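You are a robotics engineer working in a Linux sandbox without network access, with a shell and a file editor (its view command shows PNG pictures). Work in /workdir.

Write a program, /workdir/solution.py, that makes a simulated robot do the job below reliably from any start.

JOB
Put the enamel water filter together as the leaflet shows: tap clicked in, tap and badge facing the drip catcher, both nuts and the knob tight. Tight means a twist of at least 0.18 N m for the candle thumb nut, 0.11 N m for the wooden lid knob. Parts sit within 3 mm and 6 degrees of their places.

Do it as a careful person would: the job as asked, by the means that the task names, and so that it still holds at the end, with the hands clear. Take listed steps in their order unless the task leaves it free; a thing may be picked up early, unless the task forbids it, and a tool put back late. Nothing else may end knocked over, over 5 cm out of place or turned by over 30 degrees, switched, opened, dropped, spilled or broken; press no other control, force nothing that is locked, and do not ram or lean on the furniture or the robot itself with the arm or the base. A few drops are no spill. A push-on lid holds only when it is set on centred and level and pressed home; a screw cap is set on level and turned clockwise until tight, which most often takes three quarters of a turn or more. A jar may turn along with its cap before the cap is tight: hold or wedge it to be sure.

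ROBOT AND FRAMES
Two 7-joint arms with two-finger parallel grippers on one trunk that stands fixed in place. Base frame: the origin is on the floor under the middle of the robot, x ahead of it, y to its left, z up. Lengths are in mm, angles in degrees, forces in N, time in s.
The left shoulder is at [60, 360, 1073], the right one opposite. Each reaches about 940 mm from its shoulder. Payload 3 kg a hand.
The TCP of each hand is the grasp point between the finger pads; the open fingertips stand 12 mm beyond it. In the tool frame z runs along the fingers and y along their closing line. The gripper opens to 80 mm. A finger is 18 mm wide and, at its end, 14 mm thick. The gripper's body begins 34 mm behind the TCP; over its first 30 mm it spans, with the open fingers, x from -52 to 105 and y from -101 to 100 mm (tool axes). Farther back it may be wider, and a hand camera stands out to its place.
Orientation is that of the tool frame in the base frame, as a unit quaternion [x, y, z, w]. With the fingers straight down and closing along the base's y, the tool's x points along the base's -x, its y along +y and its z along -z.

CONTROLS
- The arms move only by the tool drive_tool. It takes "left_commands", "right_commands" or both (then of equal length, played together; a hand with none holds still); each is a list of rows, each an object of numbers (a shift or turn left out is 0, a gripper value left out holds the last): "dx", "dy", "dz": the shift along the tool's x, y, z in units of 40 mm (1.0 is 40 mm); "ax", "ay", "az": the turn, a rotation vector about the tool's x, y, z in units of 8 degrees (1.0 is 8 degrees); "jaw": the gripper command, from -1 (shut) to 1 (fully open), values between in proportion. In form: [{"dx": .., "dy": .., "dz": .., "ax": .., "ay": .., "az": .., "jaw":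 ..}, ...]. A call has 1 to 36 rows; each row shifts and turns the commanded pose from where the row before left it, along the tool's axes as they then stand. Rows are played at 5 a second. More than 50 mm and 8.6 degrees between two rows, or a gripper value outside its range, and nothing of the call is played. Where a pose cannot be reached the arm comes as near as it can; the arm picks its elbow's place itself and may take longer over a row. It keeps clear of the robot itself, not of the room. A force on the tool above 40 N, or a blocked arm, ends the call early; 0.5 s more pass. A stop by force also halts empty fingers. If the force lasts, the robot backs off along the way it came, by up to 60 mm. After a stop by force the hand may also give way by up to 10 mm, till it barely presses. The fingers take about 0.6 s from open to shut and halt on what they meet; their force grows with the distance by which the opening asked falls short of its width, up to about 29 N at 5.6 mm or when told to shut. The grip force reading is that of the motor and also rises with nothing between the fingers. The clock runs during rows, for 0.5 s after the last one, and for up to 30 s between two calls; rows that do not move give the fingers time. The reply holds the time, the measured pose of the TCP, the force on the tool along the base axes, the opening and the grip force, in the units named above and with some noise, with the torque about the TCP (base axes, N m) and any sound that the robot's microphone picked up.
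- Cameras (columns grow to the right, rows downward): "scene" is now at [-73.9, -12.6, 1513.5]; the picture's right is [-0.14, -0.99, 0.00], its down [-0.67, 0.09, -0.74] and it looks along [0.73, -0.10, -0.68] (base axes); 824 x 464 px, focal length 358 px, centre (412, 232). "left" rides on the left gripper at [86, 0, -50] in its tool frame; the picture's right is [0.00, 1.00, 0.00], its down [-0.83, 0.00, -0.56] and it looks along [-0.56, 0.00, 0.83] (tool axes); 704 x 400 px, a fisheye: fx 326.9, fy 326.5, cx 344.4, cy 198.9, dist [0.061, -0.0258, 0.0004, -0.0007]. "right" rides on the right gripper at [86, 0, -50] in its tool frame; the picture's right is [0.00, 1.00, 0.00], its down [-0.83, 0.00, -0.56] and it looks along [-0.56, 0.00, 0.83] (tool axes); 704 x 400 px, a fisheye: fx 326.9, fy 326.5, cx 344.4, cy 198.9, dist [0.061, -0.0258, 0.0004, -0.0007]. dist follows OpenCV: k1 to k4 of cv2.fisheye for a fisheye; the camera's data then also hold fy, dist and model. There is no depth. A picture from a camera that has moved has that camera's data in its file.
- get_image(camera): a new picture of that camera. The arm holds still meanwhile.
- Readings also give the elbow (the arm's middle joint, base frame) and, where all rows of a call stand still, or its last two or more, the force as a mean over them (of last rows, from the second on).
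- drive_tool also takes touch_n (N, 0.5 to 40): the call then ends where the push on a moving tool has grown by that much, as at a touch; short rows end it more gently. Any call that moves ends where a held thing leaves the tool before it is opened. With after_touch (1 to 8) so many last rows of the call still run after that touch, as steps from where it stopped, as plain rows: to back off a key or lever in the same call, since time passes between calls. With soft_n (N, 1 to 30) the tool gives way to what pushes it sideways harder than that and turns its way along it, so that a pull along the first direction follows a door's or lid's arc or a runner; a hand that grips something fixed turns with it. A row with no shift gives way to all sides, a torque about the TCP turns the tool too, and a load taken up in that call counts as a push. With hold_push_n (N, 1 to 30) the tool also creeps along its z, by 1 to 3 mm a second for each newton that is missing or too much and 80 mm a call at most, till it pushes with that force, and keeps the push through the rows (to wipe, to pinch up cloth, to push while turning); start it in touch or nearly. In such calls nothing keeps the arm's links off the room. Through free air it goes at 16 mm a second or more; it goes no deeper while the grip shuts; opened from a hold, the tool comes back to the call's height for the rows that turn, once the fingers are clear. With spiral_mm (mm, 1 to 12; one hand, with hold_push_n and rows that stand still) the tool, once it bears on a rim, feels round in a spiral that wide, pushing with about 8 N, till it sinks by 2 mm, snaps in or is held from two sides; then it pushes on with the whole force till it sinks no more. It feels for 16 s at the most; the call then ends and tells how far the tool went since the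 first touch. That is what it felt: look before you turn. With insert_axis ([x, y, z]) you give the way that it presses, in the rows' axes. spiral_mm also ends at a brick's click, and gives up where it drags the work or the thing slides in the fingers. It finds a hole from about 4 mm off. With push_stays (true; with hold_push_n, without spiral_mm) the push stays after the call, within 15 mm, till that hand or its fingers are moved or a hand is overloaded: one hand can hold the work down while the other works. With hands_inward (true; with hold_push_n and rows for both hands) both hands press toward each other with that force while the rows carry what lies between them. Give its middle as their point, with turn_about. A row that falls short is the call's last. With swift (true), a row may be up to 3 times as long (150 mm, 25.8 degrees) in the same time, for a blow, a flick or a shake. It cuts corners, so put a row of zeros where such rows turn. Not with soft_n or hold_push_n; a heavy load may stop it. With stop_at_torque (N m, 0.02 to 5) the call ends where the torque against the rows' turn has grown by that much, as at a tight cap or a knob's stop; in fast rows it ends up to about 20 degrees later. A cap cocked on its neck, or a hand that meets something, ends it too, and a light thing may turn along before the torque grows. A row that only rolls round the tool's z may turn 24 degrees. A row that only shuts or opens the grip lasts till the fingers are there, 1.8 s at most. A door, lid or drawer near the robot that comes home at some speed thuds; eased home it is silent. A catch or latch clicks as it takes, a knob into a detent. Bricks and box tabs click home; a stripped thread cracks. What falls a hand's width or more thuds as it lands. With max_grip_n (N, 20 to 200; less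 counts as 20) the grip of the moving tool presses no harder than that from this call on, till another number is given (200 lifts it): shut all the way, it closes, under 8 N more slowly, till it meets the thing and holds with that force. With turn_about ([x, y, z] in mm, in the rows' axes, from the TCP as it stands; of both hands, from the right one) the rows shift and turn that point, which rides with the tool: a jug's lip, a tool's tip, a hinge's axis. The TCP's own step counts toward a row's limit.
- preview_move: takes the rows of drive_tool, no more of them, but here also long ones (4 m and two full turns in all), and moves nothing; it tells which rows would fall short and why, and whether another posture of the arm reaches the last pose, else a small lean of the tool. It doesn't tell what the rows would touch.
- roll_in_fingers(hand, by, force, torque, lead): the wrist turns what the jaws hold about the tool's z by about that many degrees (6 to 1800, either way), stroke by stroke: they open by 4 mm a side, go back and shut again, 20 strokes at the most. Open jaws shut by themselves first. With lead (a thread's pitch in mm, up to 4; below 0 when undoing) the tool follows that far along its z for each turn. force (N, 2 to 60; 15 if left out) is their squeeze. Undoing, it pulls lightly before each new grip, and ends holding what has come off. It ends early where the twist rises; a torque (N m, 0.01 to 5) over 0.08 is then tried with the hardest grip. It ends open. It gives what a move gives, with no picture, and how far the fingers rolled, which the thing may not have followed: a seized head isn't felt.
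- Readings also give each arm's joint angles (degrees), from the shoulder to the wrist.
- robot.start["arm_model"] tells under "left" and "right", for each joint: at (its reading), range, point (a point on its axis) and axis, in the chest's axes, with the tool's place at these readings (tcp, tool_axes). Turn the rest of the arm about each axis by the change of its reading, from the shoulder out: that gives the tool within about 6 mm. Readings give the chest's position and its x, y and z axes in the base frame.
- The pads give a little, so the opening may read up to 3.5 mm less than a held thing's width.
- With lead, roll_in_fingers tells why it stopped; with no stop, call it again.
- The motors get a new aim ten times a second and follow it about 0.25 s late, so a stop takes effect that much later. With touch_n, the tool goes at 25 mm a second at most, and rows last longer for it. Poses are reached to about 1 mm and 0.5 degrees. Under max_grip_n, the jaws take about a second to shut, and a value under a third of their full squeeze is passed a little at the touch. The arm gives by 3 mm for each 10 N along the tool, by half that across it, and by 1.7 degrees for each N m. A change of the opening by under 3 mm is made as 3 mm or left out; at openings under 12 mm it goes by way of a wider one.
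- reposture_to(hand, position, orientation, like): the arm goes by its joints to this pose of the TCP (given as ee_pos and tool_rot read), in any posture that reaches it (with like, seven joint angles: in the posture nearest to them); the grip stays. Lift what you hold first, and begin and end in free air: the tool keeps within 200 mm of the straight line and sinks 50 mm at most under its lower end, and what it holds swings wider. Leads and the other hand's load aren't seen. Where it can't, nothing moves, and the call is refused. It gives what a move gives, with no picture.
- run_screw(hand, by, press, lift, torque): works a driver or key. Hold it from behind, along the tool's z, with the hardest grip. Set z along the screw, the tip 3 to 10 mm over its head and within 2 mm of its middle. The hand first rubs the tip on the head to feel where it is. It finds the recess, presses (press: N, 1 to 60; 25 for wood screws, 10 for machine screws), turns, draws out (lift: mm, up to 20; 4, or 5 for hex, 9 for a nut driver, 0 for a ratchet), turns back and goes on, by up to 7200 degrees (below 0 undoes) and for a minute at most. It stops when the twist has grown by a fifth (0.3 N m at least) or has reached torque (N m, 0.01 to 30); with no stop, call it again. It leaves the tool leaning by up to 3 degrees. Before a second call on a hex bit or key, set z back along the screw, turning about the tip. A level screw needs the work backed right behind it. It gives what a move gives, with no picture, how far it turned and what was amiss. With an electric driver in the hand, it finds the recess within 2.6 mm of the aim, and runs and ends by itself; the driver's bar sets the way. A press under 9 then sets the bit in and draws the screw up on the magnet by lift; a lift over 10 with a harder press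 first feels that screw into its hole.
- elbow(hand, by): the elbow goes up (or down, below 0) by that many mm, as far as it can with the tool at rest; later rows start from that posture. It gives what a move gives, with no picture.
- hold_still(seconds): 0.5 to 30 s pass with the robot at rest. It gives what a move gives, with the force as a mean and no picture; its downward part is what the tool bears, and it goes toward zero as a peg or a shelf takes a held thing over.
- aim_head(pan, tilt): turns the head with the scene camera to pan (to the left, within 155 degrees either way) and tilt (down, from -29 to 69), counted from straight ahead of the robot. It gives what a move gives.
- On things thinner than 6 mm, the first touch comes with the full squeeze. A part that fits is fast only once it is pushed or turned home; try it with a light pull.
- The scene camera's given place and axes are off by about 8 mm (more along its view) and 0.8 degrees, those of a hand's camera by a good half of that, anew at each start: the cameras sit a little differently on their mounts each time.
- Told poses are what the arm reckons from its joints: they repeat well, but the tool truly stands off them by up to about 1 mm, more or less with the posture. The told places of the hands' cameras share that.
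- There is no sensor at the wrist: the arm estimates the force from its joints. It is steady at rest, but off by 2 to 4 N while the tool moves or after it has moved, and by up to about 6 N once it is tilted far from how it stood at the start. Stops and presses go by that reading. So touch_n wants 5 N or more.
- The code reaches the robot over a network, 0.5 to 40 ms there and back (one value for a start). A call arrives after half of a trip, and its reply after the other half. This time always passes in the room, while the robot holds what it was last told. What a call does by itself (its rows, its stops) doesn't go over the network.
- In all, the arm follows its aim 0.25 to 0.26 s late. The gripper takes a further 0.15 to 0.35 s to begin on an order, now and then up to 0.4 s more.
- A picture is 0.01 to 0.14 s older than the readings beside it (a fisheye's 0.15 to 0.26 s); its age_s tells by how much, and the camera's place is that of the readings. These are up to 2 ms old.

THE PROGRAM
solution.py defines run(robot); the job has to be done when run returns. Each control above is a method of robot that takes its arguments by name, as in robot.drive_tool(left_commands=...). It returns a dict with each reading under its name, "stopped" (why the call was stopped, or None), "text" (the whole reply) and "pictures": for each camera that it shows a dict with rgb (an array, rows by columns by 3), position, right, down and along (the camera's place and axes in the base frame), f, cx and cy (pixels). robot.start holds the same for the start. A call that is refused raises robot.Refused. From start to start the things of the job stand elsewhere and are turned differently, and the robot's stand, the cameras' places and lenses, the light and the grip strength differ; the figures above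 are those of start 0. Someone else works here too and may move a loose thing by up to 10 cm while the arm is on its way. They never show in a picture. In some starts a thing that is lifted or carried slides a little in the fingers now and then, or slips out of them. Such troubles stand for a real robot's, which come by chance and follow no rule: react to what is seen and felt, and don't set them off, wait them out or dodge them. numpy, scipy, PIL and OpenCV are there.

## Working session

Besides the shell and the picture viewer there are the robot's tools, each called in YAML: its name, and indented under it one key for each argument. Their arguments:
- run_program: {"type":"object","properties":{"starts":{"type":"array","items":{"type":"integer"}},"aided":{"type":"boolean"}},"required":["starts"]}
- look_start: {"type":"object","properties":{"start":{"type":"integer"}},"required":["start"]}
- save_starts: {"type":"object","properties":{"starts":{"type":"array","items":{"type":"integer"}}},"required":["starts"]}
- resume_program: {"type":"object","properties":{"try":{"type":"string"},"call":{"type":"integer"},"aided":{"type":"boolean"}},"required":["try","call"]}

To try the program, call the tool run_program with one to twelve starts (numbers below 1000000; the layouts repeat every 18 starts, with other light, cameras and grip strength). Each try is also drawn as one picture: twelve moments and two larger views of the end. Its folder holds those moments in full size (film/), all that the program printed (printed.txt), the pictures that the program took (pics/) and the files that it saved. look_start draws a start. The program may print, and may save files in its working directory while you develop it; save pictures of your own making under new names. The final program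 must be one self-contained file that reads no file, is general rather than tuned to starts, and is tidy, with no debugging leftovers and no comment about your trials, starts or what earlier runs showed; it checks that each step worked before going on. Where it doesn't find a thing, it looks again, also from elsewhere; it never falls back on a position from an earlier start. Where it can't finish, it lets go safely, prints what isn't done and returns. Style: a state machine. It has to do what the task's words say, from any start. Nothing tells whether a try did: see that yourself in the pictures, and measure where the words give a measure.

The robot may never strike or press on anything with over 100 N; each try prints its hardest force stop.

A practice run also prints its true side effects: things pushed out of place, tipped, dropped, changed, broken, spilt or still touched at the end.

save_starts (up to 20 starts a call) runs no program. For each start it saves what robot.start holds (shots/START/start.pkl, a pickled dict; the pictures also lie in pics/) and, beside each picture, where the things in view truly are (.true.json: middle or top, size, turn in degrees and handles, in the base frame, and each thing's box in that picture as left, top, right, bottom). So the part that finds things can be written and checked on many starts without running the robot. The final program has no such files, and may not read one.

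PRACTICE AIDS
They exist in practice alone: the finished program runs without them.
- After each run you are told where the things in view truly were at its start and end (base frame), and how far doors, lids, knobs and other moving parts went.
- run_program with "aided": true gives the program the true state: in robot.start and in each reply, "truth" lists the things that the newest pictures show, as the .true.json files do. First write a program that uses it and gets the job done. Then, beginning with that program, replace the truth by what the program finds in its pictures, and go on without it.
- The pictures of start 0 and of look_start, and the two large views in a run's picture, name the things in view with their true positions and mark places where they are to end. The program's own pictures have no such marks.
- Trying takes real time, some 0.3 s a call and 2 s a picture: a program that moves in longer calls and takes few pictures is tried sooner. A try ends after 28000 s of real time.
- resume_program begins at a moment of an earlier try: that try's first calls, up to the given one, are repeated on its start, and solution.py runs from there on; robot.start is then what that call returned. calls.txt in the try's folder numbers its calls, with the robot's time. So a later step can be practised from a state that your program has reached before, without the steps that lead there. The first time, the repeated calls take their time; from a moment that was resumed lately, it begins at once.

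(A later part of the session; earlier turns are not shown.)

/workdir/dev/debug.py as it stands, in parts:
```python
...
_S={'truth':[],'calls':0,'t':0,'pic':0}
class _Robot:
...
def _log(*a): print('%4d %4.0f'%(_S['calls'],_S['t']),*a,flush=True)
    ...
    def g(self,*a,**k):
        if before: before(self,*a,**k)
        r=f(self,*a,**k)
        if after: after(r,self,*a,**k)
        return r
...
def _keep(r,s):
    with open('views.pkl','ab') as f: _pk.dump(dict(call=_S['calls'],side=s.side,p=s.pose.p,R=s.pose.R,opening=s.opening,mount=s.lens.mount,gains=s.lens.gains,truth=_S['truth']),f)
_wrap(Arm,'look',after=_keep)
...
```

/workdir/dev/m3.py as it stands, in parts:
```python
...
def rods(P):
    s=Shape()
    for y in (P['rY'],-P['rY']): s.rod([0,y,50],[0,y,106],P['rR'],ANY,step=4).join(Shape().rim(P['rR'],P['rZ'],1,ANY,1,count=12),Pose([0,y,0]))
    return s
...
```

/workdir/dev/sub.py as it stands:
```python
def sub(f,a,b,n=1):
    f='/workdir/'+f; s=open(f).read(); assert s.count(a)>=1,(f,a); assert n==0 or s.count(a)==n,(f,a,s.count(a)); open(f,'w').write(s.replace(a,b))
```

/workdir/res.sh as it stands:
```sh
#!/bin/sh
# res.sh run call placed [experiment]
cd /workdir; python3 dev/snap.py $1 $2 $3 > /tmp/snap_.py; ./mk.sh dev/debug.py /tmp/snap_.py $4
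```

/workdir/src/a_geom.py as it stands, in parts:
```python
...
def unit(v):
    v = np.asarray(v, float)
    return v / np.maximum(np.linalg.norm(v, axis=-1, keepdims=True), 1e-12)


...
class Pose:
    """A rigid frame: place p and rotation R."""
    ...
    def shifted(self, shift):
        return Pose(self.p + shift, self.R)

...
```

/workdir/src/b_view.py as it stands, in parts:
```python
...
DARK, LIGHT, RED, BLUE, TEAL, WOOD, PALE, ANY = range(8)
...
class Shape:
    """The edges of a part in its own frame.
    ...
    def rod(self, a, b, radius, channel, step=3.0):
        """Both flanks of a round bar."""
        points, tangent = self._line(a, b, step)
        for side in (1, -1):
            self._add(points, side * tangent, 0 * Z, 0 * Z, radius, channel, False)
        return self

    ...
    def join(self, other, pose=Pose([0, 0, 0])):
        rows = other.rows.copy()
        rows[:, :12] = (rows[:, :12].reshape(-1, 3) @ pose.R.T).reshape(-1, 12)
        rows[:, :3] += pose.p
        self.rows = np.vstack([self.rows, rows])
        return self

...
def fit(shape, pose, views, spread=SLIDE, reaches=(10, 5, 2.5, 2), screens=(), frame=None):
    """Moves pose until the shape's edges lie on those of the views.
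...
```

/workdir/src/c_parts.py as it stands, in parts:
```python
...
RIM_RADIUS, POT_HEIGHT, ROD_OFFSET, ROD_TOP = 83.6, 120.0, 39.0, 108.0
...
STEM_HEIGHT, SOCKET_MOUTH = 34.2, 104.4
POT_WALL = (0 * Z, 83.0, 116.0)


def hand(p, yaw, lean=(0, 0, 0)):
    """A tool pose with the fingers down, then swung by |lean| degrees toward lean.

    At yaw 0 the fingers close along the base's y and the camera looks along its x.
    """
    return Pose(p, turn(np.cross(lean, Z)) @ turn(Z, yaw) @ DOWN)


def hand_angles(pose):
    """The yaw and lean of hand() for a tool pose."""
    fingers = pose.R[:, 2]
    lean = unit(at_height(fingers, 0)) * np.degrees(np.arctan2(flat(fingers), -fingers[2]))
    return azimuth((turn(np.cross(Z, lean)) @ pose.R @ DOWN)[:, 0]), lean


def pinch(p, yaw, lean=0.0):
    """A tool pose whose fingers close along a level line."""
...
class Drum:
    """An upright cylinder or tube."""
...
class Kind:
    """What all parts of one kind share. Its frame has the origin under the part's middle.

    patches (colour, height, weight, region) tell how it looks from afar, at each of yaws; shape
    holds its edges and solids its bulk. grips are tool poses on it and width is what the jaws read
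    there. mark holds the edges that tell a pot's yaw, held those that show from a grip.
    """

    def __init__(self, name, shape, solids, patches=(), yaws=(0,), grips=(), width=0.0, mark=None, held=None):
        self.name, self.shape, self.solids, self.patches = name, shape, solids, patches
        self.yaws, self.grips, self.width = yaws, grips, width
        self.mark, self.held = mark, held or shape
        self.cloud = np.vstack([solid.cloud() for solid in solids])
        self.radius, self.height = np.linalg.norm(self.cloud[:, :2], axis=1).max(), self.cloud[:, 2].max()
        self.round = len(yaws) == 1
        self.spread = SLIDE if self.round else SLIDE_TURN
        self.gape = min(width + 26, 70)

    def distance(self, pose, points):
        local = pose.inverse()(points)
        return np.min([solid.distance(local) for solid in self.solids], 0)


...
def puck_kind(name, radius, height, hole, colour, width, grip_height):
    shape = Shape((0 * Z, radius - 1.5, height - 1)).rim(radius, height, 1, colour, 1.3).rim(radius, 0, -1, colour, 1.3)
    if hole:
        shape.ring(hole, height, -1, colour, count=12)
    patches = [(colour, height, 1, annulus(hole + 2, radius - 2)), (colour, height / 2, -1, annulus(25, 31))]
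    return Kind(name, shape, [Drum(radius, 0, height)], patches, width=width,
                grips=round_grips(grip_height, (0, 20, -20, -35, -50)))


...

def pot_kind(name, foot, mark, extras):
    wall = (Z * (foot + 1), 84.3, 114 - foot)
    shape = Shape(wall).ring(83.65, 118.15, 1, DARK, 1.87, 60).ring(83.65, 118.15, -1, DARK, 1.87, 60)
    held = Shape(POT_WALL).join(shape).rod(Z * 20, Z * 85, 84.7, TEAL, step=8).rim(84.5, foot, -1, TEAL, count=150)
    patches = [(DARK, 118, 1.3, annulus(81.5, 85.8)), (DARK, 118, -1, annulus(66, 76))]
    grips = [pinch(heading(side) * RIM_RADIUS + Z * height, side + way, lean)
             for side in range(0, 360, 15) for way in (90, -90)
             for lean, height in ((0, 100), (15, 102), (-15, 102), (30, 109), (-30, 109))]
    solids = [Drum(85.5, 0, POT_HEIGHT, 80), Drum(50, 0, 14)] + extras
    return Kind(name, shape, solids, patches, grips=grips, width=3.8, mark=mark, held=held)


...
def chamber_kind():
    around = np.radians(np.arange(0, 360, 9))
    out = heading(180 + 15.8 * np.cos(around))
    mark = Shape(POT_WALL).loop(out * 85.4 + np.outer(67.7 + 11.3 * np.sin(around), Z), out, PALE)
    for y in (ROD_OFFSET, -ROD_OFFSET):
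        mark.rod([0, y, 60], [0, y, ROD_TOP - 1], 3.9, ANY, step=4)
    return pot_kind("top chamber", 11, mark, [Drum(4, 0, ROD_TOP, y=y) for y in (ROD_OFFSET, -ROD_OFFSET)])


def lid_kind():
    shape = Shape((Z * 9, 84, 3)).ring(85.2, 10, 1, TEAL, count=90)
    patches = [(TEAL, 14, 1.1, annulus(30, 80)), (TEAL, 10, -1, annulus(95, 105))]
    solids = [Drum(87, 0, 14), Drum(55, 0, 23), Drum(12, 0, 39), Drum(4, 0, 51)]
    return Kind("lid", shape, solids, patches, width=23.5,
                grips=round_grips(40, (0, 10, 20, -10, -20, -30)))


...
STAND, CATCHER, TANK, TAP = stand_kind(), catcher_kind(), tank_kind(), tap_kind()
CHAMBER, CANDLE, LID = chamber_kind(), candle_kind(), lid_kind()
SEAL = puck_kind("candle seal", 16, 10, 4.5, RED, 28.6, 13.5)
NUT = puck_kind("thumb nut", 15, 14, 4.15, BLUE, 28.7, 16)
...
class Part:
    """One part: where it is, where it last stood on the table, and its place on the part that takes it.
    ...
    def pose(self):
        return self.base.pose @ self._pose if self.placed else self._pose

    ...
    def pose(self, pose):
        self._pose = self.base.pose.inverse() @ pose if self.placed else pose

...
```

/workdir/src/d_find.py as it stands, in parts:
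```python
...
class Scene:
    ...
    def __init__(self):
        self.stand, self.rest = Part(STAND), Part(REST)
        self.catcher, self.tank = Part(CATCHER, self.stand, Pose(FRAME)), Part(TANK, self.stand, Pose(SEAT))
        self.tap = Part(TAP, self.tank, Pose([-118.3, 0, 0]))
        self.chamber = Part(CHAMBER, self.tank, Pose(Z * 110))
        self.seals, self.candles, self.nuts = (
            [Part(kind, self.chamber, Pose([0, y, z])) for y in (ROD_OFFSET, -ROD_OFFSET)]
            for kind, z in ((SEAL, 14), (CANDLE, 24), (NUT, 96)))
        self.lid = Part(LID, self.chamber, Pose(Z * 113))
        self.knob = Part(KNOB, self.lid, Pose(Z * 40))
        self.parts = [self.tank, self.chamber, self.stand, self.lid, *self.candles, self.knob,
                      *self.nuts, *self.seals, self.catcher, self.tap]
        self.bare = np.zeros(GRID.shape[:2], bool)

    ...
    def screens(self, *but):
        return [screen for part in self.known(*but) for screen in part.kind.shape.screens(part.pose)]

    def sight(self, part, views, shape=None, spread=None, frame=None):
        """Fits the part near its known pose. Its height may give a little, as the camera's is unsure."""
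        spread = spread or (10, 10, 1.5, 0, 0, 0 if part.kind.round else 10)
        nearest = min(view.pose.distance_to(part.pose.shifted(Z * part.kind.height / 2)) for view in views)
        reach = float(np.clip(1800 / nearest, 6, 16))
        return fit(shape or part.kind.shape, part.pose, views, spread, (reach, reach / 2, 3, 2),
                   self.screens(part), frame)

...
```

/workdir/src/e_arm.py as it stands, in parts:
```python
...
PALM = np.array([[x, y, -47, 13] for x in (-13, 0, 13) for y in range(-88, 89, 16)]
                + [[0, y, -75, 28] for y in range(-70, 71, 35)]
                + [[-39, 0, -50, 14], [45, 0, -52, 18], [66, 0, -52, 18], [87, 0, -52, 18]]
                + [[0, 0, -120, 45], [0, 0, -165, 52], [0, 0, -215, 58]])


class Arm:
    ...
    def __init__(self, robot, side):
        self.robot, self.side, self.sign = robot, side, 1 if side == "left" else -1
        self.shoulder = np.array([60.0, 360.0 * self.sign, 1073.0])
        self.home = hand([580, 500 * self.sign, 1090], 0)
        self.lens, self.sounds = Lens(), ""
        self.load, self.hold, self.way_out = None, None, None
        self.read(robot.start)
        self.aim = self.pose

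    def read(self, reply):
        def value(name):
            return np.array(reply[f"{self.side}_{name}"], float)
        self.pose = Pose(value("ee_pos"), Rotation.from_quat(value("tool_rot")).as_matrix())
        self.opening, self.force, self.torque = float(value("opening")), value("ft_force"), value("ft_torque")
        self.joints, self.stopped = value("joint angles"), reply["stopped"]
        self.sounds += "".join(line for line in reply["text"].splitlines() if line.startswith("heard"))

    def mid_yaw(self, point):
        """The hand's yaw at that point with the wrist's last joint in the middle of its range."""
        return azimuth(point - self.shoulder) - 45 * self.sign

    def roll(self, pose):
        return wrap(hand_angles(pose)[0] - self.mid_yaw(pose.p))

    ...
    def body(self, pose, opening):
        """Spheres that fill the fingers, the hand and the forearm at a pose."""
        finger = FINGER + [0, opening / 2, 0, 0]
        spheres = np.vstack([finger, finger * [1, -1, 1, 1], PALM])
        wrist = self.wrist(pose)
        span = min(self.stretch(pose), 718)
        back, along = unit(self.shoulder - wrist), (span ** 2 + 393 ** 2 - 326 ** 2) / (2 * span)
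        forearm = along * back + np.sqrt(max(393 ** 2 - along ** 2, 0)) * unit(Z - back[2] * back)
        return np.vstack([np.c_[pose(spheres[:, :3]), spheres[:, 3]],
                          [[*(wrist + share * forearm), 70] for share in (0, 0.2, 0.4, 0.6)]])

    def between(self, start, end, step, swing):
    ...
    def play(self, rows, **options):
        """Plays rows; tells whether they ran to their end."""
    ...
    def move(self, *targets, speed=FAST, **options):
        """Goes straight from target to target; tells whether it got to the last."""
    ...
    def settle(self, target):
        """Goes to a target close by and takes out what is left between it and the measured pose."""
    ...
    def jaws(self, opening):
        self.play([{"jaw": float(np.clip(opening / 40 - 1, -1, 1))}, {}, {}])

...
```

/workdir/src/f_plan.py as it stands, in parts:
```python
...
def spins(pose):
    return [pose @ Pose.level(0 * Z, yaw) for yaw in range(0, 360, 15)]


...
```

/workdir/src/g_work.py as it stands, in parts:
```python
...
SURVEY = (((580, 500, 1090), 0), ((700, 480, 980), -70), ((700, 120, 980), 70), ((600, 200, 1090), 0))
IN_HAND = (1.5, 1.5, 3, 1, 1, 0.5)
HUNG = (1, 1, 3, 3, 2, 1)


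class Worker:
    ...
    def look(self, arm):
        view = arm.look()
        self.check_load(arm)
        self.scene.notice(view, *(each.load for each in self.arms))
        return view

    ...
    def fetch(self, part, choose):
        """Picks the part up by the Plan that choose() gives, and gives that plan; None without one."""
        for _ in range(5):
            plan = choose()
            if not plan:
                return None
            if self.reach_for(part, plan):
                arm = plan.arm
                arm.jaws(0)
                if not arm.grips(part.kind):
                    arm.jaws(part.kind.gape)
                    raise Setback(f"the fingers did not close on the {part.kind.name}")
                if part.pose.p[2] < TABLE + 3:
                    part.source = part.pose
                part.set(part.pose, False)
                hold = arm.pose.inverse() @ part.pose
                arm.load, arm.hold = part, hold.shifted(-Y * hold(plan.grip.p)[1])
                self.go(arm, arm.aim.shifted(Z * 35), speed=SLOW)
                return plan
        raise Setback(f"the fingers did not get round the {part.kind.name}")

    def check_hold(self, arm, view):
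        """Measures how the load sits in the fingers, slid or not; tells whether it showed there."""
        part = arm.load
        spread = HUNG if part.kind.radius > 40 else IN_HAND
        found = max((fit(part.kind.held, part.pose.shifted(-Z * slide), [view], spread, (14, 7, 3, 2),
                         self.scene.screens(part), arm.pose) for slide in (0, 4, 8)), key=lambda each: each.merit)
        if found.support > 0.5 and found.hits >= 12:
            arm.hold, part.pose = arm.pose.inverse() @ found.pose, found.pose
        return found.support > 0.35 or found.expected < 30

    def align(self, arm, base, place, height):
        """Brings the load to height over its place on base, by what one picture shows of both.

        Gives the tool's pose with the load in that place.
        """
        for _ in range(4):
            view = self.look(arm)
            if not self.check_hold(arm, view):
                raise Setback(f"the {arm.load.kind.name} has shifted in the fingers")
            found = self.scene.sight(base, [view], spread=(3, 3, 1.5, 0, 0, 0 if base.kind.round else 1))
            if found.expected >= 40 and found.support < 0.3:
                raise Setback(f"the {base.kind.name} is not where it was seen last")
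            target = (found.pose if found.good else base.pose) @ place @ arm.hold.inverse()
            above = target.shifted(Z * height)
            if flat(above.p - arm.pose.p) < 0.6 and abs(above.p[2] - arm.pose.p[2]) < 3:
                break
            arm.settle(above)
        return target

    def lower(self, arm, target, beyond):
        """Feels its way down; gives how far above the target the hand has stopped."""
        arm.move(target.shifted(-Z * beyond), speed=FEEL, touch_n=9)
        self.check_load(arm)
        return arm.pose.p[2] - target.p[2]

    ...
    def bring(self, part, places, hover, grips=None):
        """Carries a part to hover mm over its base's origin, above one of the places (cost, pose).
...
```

View /workdir/pics/o.png

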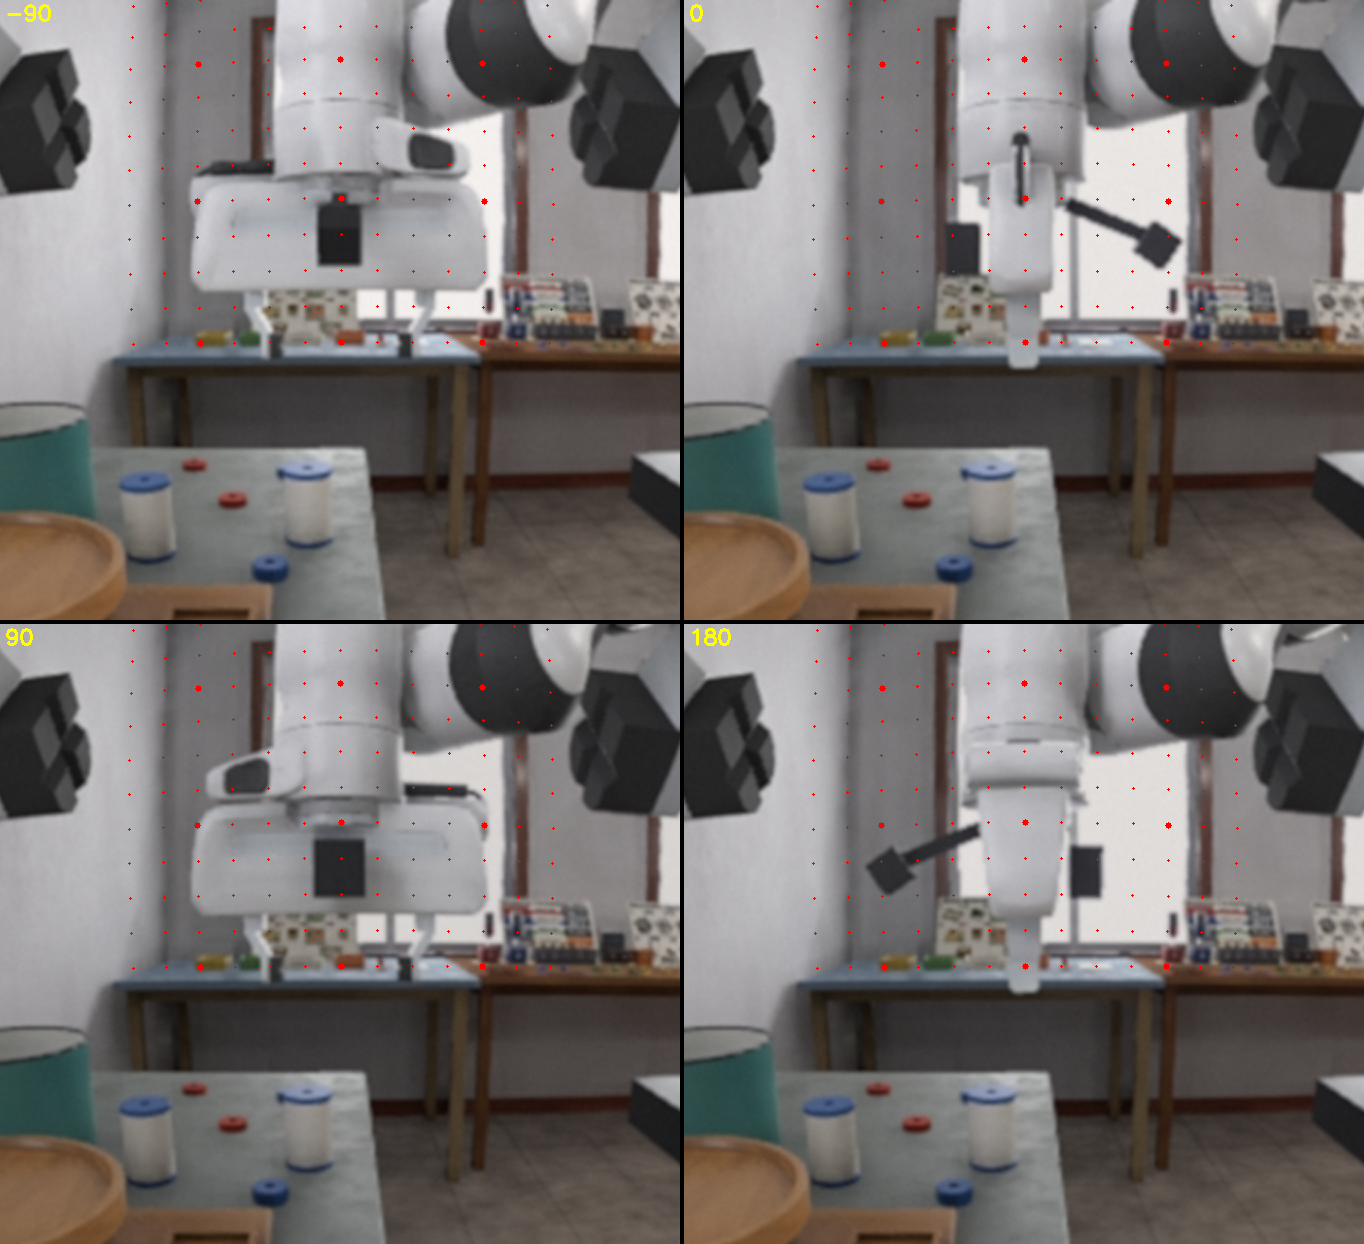

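```bash
cd /workdir/dev && python3 - <<'E'
from sub import sub
sub('src/e_arm.py','''                + [[0, y, -75, 28] for y in range(-70, 71, 35)]
                + [[-39, 0, -50, 14], [45, 0, -52, 18], [66, 0, -52, 18], [87, 0, -52, 18]]
                + [[0, 0, -120, 45], [0, 0, -165, 52], [0, 0, -215, 58]])
''','''                + [[0, y, z, 28] for y in (-76, -38, 0, 38, 76) for z in (-70, -98)]
                + [[-38, 0, -54, 18], [-38, 0, -76, 18], [50, 0, -86, 14], [88, 0, -54, 18], [90, 0, -72, 20]]
                + [[0, -60, -133, 34], [0, 0, -130, 48], [0, 0, -170, 50], [0, 0, -215, 58]])
# The forearm as spheres (share of the way from wrist to elbow, offset to the left, radius).
FOREARM = np.array([[0, 0, 60], [0, 75, 60], [0.2, 75, 55], [0.2, 10, 45], [0.4, 50, 60], [0.6, 10, 68], [0.8, 0, 68]])
''')
sub('src/e_arm.py','''        return np.vstack([np.c_[pose(spheres[:, :3]), spheres[:, 3]],
                          [[*(wrist + share * forearm), 70] for share in (0, 0.2, 0.4, 0.6)]])
''','''        fingers = pose.R[:, 2]
        left = unit(np.cross(fingers, forearm))
        wrist = pose.p - 207 * fingers + 88 * np.cross(left, fingers)
        return np.vstack([np.c_[pose(spheres[:, :3]), spheres[:, 3]],
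                          np.c_[wrist + FOREARM[:, :2] @ [forearm, left], FOREARM[:, 2]]])
''')
sub('src/c_parts.py','''    there. mark holds the edges that tell a pot's yaw, held those that show from a grip.
    """

    def __init__(self, name, shape, solids, patches=(), yaws=(0,), grips=(), width=0.0, mark=None, held=None):
''','''    there. mark holds the edges that tell a pot's yaw, held those that show from a grip, and seat
    those by which the next part is aimed. play is how far it may slide and swing in the fingers.
    """

    def __init__(self, name, shape, solids, patches=(), yaws=(0,), grips=(), width=0.0,
                 mark=None, held=None, seat=None, play=(0.6, 0.3, 3, 1, 1, 0.3)):
''')
sub('src/c_parts.py','self.mark, self.held = mark, held or shape','self.mark, self.held, self.seat, self.play = mark, held or shape, seat or shape, play')
sub('src/c_parts.py','''patches, width=width,
                grips''','''patches, width=width, play=(0.4, 0.3, 3, 0, 0, 0),
                grips''')
sub('src/c_parts.py','def pot_kind(name, foot, mark, extras):','def pot_kind(name, foot, mark, extras, tips=Shape()):')
sub('src/c_parts.py','width=3.8, mark=mark, held=held)','''width=3.8, mark=mark, held=held,
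                seat=Shape(wall).join(shape).join(tips), play=HUNG)''')
sub('src/c_parts.py','''    for y in (ROD_OFFSET, -ROD_OFFSET):
        mark.rod([0, y, 60], [0, y, ROD_TOP - 1], 3.9, ANY, step=4)
    return pot_kind("top chamber", 11, mark, [Drum(4, 0, ROD_TOP, y=y) for y in (ROD_OFFSET, -ROD_OFFSET)])''','''    rods = Shape()
    for y in (ROD_OFFSET, -ROD_OFFSET):
        rods.rod([0, y, 60], [0, y, ROD_TOP - 1], 3.9, ANY, step=4)
    solids = [Drum(4, 0, ROD_TOP, y=y) for y in (ROD_OFFSET, -ROD_OFFSET)]
    return pot_kind("top chamber", 11, mark.join(rods), solids, rods)''')
sub('src/c_parts.py','''width=23.5,
''','''width=23.5, play=HUNG,
''')
sub('src/c_parts.py','''POT_WALL = (0 * Z, 83.0, 116.0)
''','''POT_WALL = (0 * Z, 83.0, 116.0)
HUNG = (1, 1, 3, 3, 2, 1)
''')
sub('src/g_work.py','''IN_HAND = (1.5, 1.5, 3, 1, 1, 0.5)
HUNG = (1, 1, 3, 3, 2, 1)
''','')
sub('src/g_work.py','''        spread = HUNG if part.kind.radius > 40 else IN_HAND
        found = max((fit(part.kind.held, part.pose.shifted(-Z * slide), [view], spread, (14, 7, 3, 2),
                         self.scene.screens(part), arm.pose) for slide in (0, 4, 8)), key=lambda each: each.merit)
''','''        frame = hand(arm.pose.p, hand_angles(arm.pose)[0])
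        found = max((fit(part.kind.held, (arm.pose @ arm.first_hold).shifted(-Z * slide), [view], part.kind.play,
                         (14, 7, 3, 2), self.scene.screens(part), frame) for slide in (0, 4, 8)),
                    key=lambda each: each.merit)
''')
sub('src/g_work.py','''                arm.load, arm.hold = part, hold.shifted(-Y * hold(plan.grip.p)[1])
''','''                arm.hold = arm.first_hold = hold.shifted(-Y * hold(plan.grip.p)[1])
                arm.load = part
''')
sub('src/e_arm.py','self.load, self.hold, self.way_out = None, None, None','self.load = self.hold = self.first_hold = self.way_out = None')
sub('src/g_work.py','''            found = self.scene.sight(base, [view], spread=(3, 3, 1.5, 0, 0, 0 if base.kind.round else 1))
''','''            found = self.scene.sight(base, [view], base.kind.seat, (3, 3, 1.5, 0, 0, 2 * (base.kind in (STAND, CHAMBER))))
''')
sub('src/d_find.py','''        self.seals, self.candles, self.nuts = (
            [Part(kind, self.chamber, Pose([0, y, z])) for y in (ROD_OFFSET, -ROD_OFFSET)]
            for kind, z in ((SEAL, 14), (CANDLE, 24), (NUT, 96)))
''','''        self.seals, self.candles = ([Part(kind, self.chamber, Pose([0, y, z])) for y in (ROD_OFFSET, -ROD_OFFSET)]
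                                    for kind, z in ((SEAL, 14), (CANDLE, 24)))
        self.nuts = [Part(NUT, candle, Pose(Z * CANDLE.height)) for candle in self.candles]
''')
sub('dev/debug.py',"opening=s.opening,","opening=s.opening,joints=s.joints,")
E
cat > x2.py <<'E'
def _tr(arm,tag=''):
    arm.look(); o=[]
    for t in _S['truth']:
        if t['name'][:10] in('enamel tan','enamel top','enamel lid') and t['centre'][2]>800 or t['centre'][2]>1000: o.append('%s %s %d'%(t['name'][-4:],[int(c) for c in t['centre']],t['yaw']+90))
    _log(tag,*o)
def _spiral(arm,push=10,w=4):
    r=arm.robot.drive_tool(**{arm.side+'_commands':[{}]*3},hold_push_n=push,spiral_mm=w); arm.read(r); arm.aim=arm.pose
    _log('spiral',arm.pose.p,arm.force,[l for l in r['text'].splitlines() if ':' not in l[:22] or 'stop' in l][:3])
def experiment(job):
    nut=job.scene.nuts[0]
    upright=[g for g in NUT.grips if g.R[2,2]<-.999]
    arm,place=job.bring(nut,[(0,p) for p in spins(nut.place.shifted(Z*7))],72+34,upright)
    t=job.align(arm,nut.base,place,12); _log('target',t.p)
    t2=t.shifted([2,1.5,0]); arm.settle(t2.shifted(Z*12)); job.lower(arm,t2,3); _spiral(arm); _tr(arm)
    axis=t.p; turned=0
    for k in range(8):
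        if k:
            p=axis-Z*turned/288; g=hand(p,arm.mid_yaw(p)+140); arm.move(g); arm.settle(g); arm.jaws(0)
        r0=arm.roll(arm.pose); n=int(min(r0+140,5.2*360-turned)/20)
        if n<1: break
        arm.play([{'az':2.5}]*n,hold_push_n=8); turned+=r0-arm.roll(arm.pose); arm.jaws(39); arm.aim=arm.pose; _tr(arm,'turned %d'%turned)
    for k in range(16):
        p=axis-Z*min(turned/288,7.5); g=hand(p,arm.mid_yaw(p)+60); arm.move(g); arm.settle(g); arm.jaws(0)
        arm.play([{}]*4,hold_push_n=15); m0=arm.torque[2]
        arm.play([{'az':.625}]*6+[{}]*4,hold_push_n=15); m1=arm.torque[2]; f=arm.force; turned+=30; z=arm.pose.p[2]
        arm.jaws(39); arm.aim=arm.pose; _tr(arm,'turned %d Mz %.2f %.2f %.2f F %s z %.1f'%(turned,m0,m1,arm.torque[2],f,z))
E
cd ..; ./res.sh 036 337 -c1 dev/x2.py
```

```text
(no output)
```

resume_program:
  try: "036_start3"
  call: 337
  aided: true

```text
start 3: the program ran to its end; ended at 988 s after 283 calls; force stops 0; side effects: none; picture: runs/038_start3/film.png
truly, at the start (base frame, mm): oak filter stand middle [749.0, -21.0, 767.0], turned -86.0 degrees; drip catcher middle [644.0, 161.0, 741.0], turned -108.0 degrees; enamel tank middle [867.0, 218.0, 790.0], turned -79.0 degrees; enamel top chamber middle [886.0, -240.0, 790.0], turned -1.0 degrees; candle seal middle [680.0, -347.0, 735.0], turned 58.0 degrees; filter candle middle [733.0, -210.0, 766.0], turned -129.0 degrees; candle seal middle [753.0, -481.0, 735.0], turned 164.0 degrees; filter candle middle [592.0, -249.0, 766.0], turned 36.0 degrees; enamel lid middle [799.0, 433.0, 755.0], turned 178.0 degrees; push-in tap middle [682.0, 292.0, 772.0], turned -95.0 degrees; candle thumb nut middle [619.0, -171.0, 737.0], turned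 -117.0 degrees; candle thumb nut middle [626.0, -448.0, 737.0], turned 77.0 degrees; wooden lid knob middle [755.0, -311.0, 741.0], turned 12.0 degrees; tap rest middle [674.0, 293.0, 742.0], turned -95.0 degrees
truly, at the end (base frame, mm): oak filter stand middle [667.0, -38.0, 767.0], turned -89.0 degrees; drip catcher middle [563.0, -39.0, 755.0], turned 91.0 degrees; enamel tank middle [711.0, -37.0, 856.0], turned -102.0 degrees; enamel top chamber middle [710.0, -37.0, 966.0], turned -113.0 degrees; candle seal middle [724.0, -1.0, 925.0], turned 149.0 degrees; filter candle middle [724.0, -1.0, 966.0], turned -77.0 degrees; candle seal middle [695.0, -73.0, 925.0], turned -148.0 degrees; filter candle middle [696.0, -73.0, 966.0], turned 15.0 degrees; enamel lid middle [799.0, 433.0, 755.0], turned 178.0 degrees; push-in tap middle [595.0, -13.0, 837.0], turned -102.0 degrees; candle thumb nut middle [725.0, -1.0, 1009.0], turned 171.0 degrees; candle thumb nut middle [626.0, -448.0, 737.0], turned 77.0 degrees; wooden lid knob middle [755.0, -311.0, 741.0], turned 12.0 degrees; tap rest middle [674.0, 293.0, 742.0], turned -95.0 degrees; bean packet middle [728.0, 740.0, 750.0], turned -6.0 degrees
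[710, -36, 856] 0 mber [710, -34, 966] 0  nut [709, 5, 1011] -55
  96  752 turned 1780 tank [710, -36, 856] 0 mber [709, -34, 966] 0  nut [709, 5, 1010] 25
 106  770 turned 1859 tank [710, -36, 856] 0 mber [710, -34, 966] 0  nut [709, 5, 1010] -55
 117  782 turned 1889 Mz -0.03 0.11 0.09 F [-3.8 -4.5 14.2] z 1017.2 tank [710, -36, 856] 0 mber [710, -34, 966] 0  nut [710, 5, 1010] -86
 128  796 turned 1919 Mz 0.08 -0.02 -0.02 F [-2.7 -4.  15.2] z 1015.2 tank [710, -36, 856] 0 mber [710, -34, 966] 0  nut [710, 5, 1010] 245
 139  809 turned 1949 Mz 0.08 0.04 0.08 F [ 1.2  1.1 14.8] z 1015.2 tank [710, -36, 856] 0 mber [710, -34, 966] 0  nut [710, 5, 1010] 215
 150  823 turned 1979 Mz 0.12 0.18 0.12 F [-0.5  0.8 14.7] z 1014.5 tank [710, -36, 856] 0 mber [710, -34, 966] 0  nut [710, 5, 1010] 185
 161  836 turned 2009 Mz 0.12 -0.09 -0.10 F [-2.1 -2.3 14.4] z 1014.9 tank [710, -36, 856] 0 mber [710, -34, 966] 0  nut [709, 5, 1009] 157
 172  850 turned 2039 Mz 0.08 0.02 -0.02 F [-3.6 -3.8 14.8] z 1014.7 tank [710, -36, 856] 0 mber [710, -35, 966] 0  nut [710, 4, 1009] 125
 183  864 turned 2069 Mz 0.01 0.13 0.12 F [-4.  -5.2 15.4] z 1014.2 tank [710, -36, 856] 0 mber [710, -34, 966] 0  nut [710, 5, 1009] 94
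 194  877 turned 2099 Mz 0.22 0.21 0.20 F [-0.4 -0.5 14.6] z 1014.6 tank [710, -36, 856] 0 mber [710, -34, 966] 0  nut [710, 5, 1009] 64
 205  891 turned 2129 Mz 0.18 0.19 0.02 F [ 0.3 -0.5 14.2] z 1014.2 tank [710, -36, 856] 0 mber [710, -34, 966] 0  nut [710, 5, 1009] 35
 216  904 turned 2159 Mz 0.10 0.41 0.16 F [-2.5 -0.6 15.8] z 1014.3 tank [710, -36, 856] 0 mber [710, -34, 966] 0  nut [710, 5, 1009] 6
 227  918 turned 2189 Mz -0.07 0.33 0.13 F [-1.   0.9 14.3] z 1014.1 tank [711, -36, 856] 0 mber [711, -36, 966] 0  nut [711, 3, 1009] -22
 238  932 turned 2219 Mz 0.05 0.44 0.14 F [-0.7 -1.  15.4] z 1014.1 tank [710, -37, 856] -2 mber [709, -38, 966] -5  nut [712, 1, 1009] -48
 249  946 turned 2249 Mz 0.06 0.31 -0.01 F [ 2.2 -2.  15.5] z 1014.2 tank [708, -37, 856] -4 mber [707, -39, 966] -7  nut [712, 0, 1009] -57
 260  960 turned 2279 Mz 0.27 0.35 0.04 F [ 7.2 -2.2 15.7] z 1014.2 tank [708, -38, 856] -5 mber [707, -39, 966] -11  nut [715, -1, 1009] -70
 271  973 turned 2309 Mz -0.07 0.59 0.07 F [10.8  2.  14.5] z 1014.3 tank [708, -39, 856] -5 mber [708, -40, 966] -12  nut [716, -1, 1009] -83
 282  988 turned 2339 Mz 0.04 0.35 0.06 F [ 7.6 13.7 15. ] z 1015.8 tank [711, -37, 856] -12 mber [710, -37, 966] -23  nut [725, -1, 1009] 261
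 282  988 end; cpu 2 s
```

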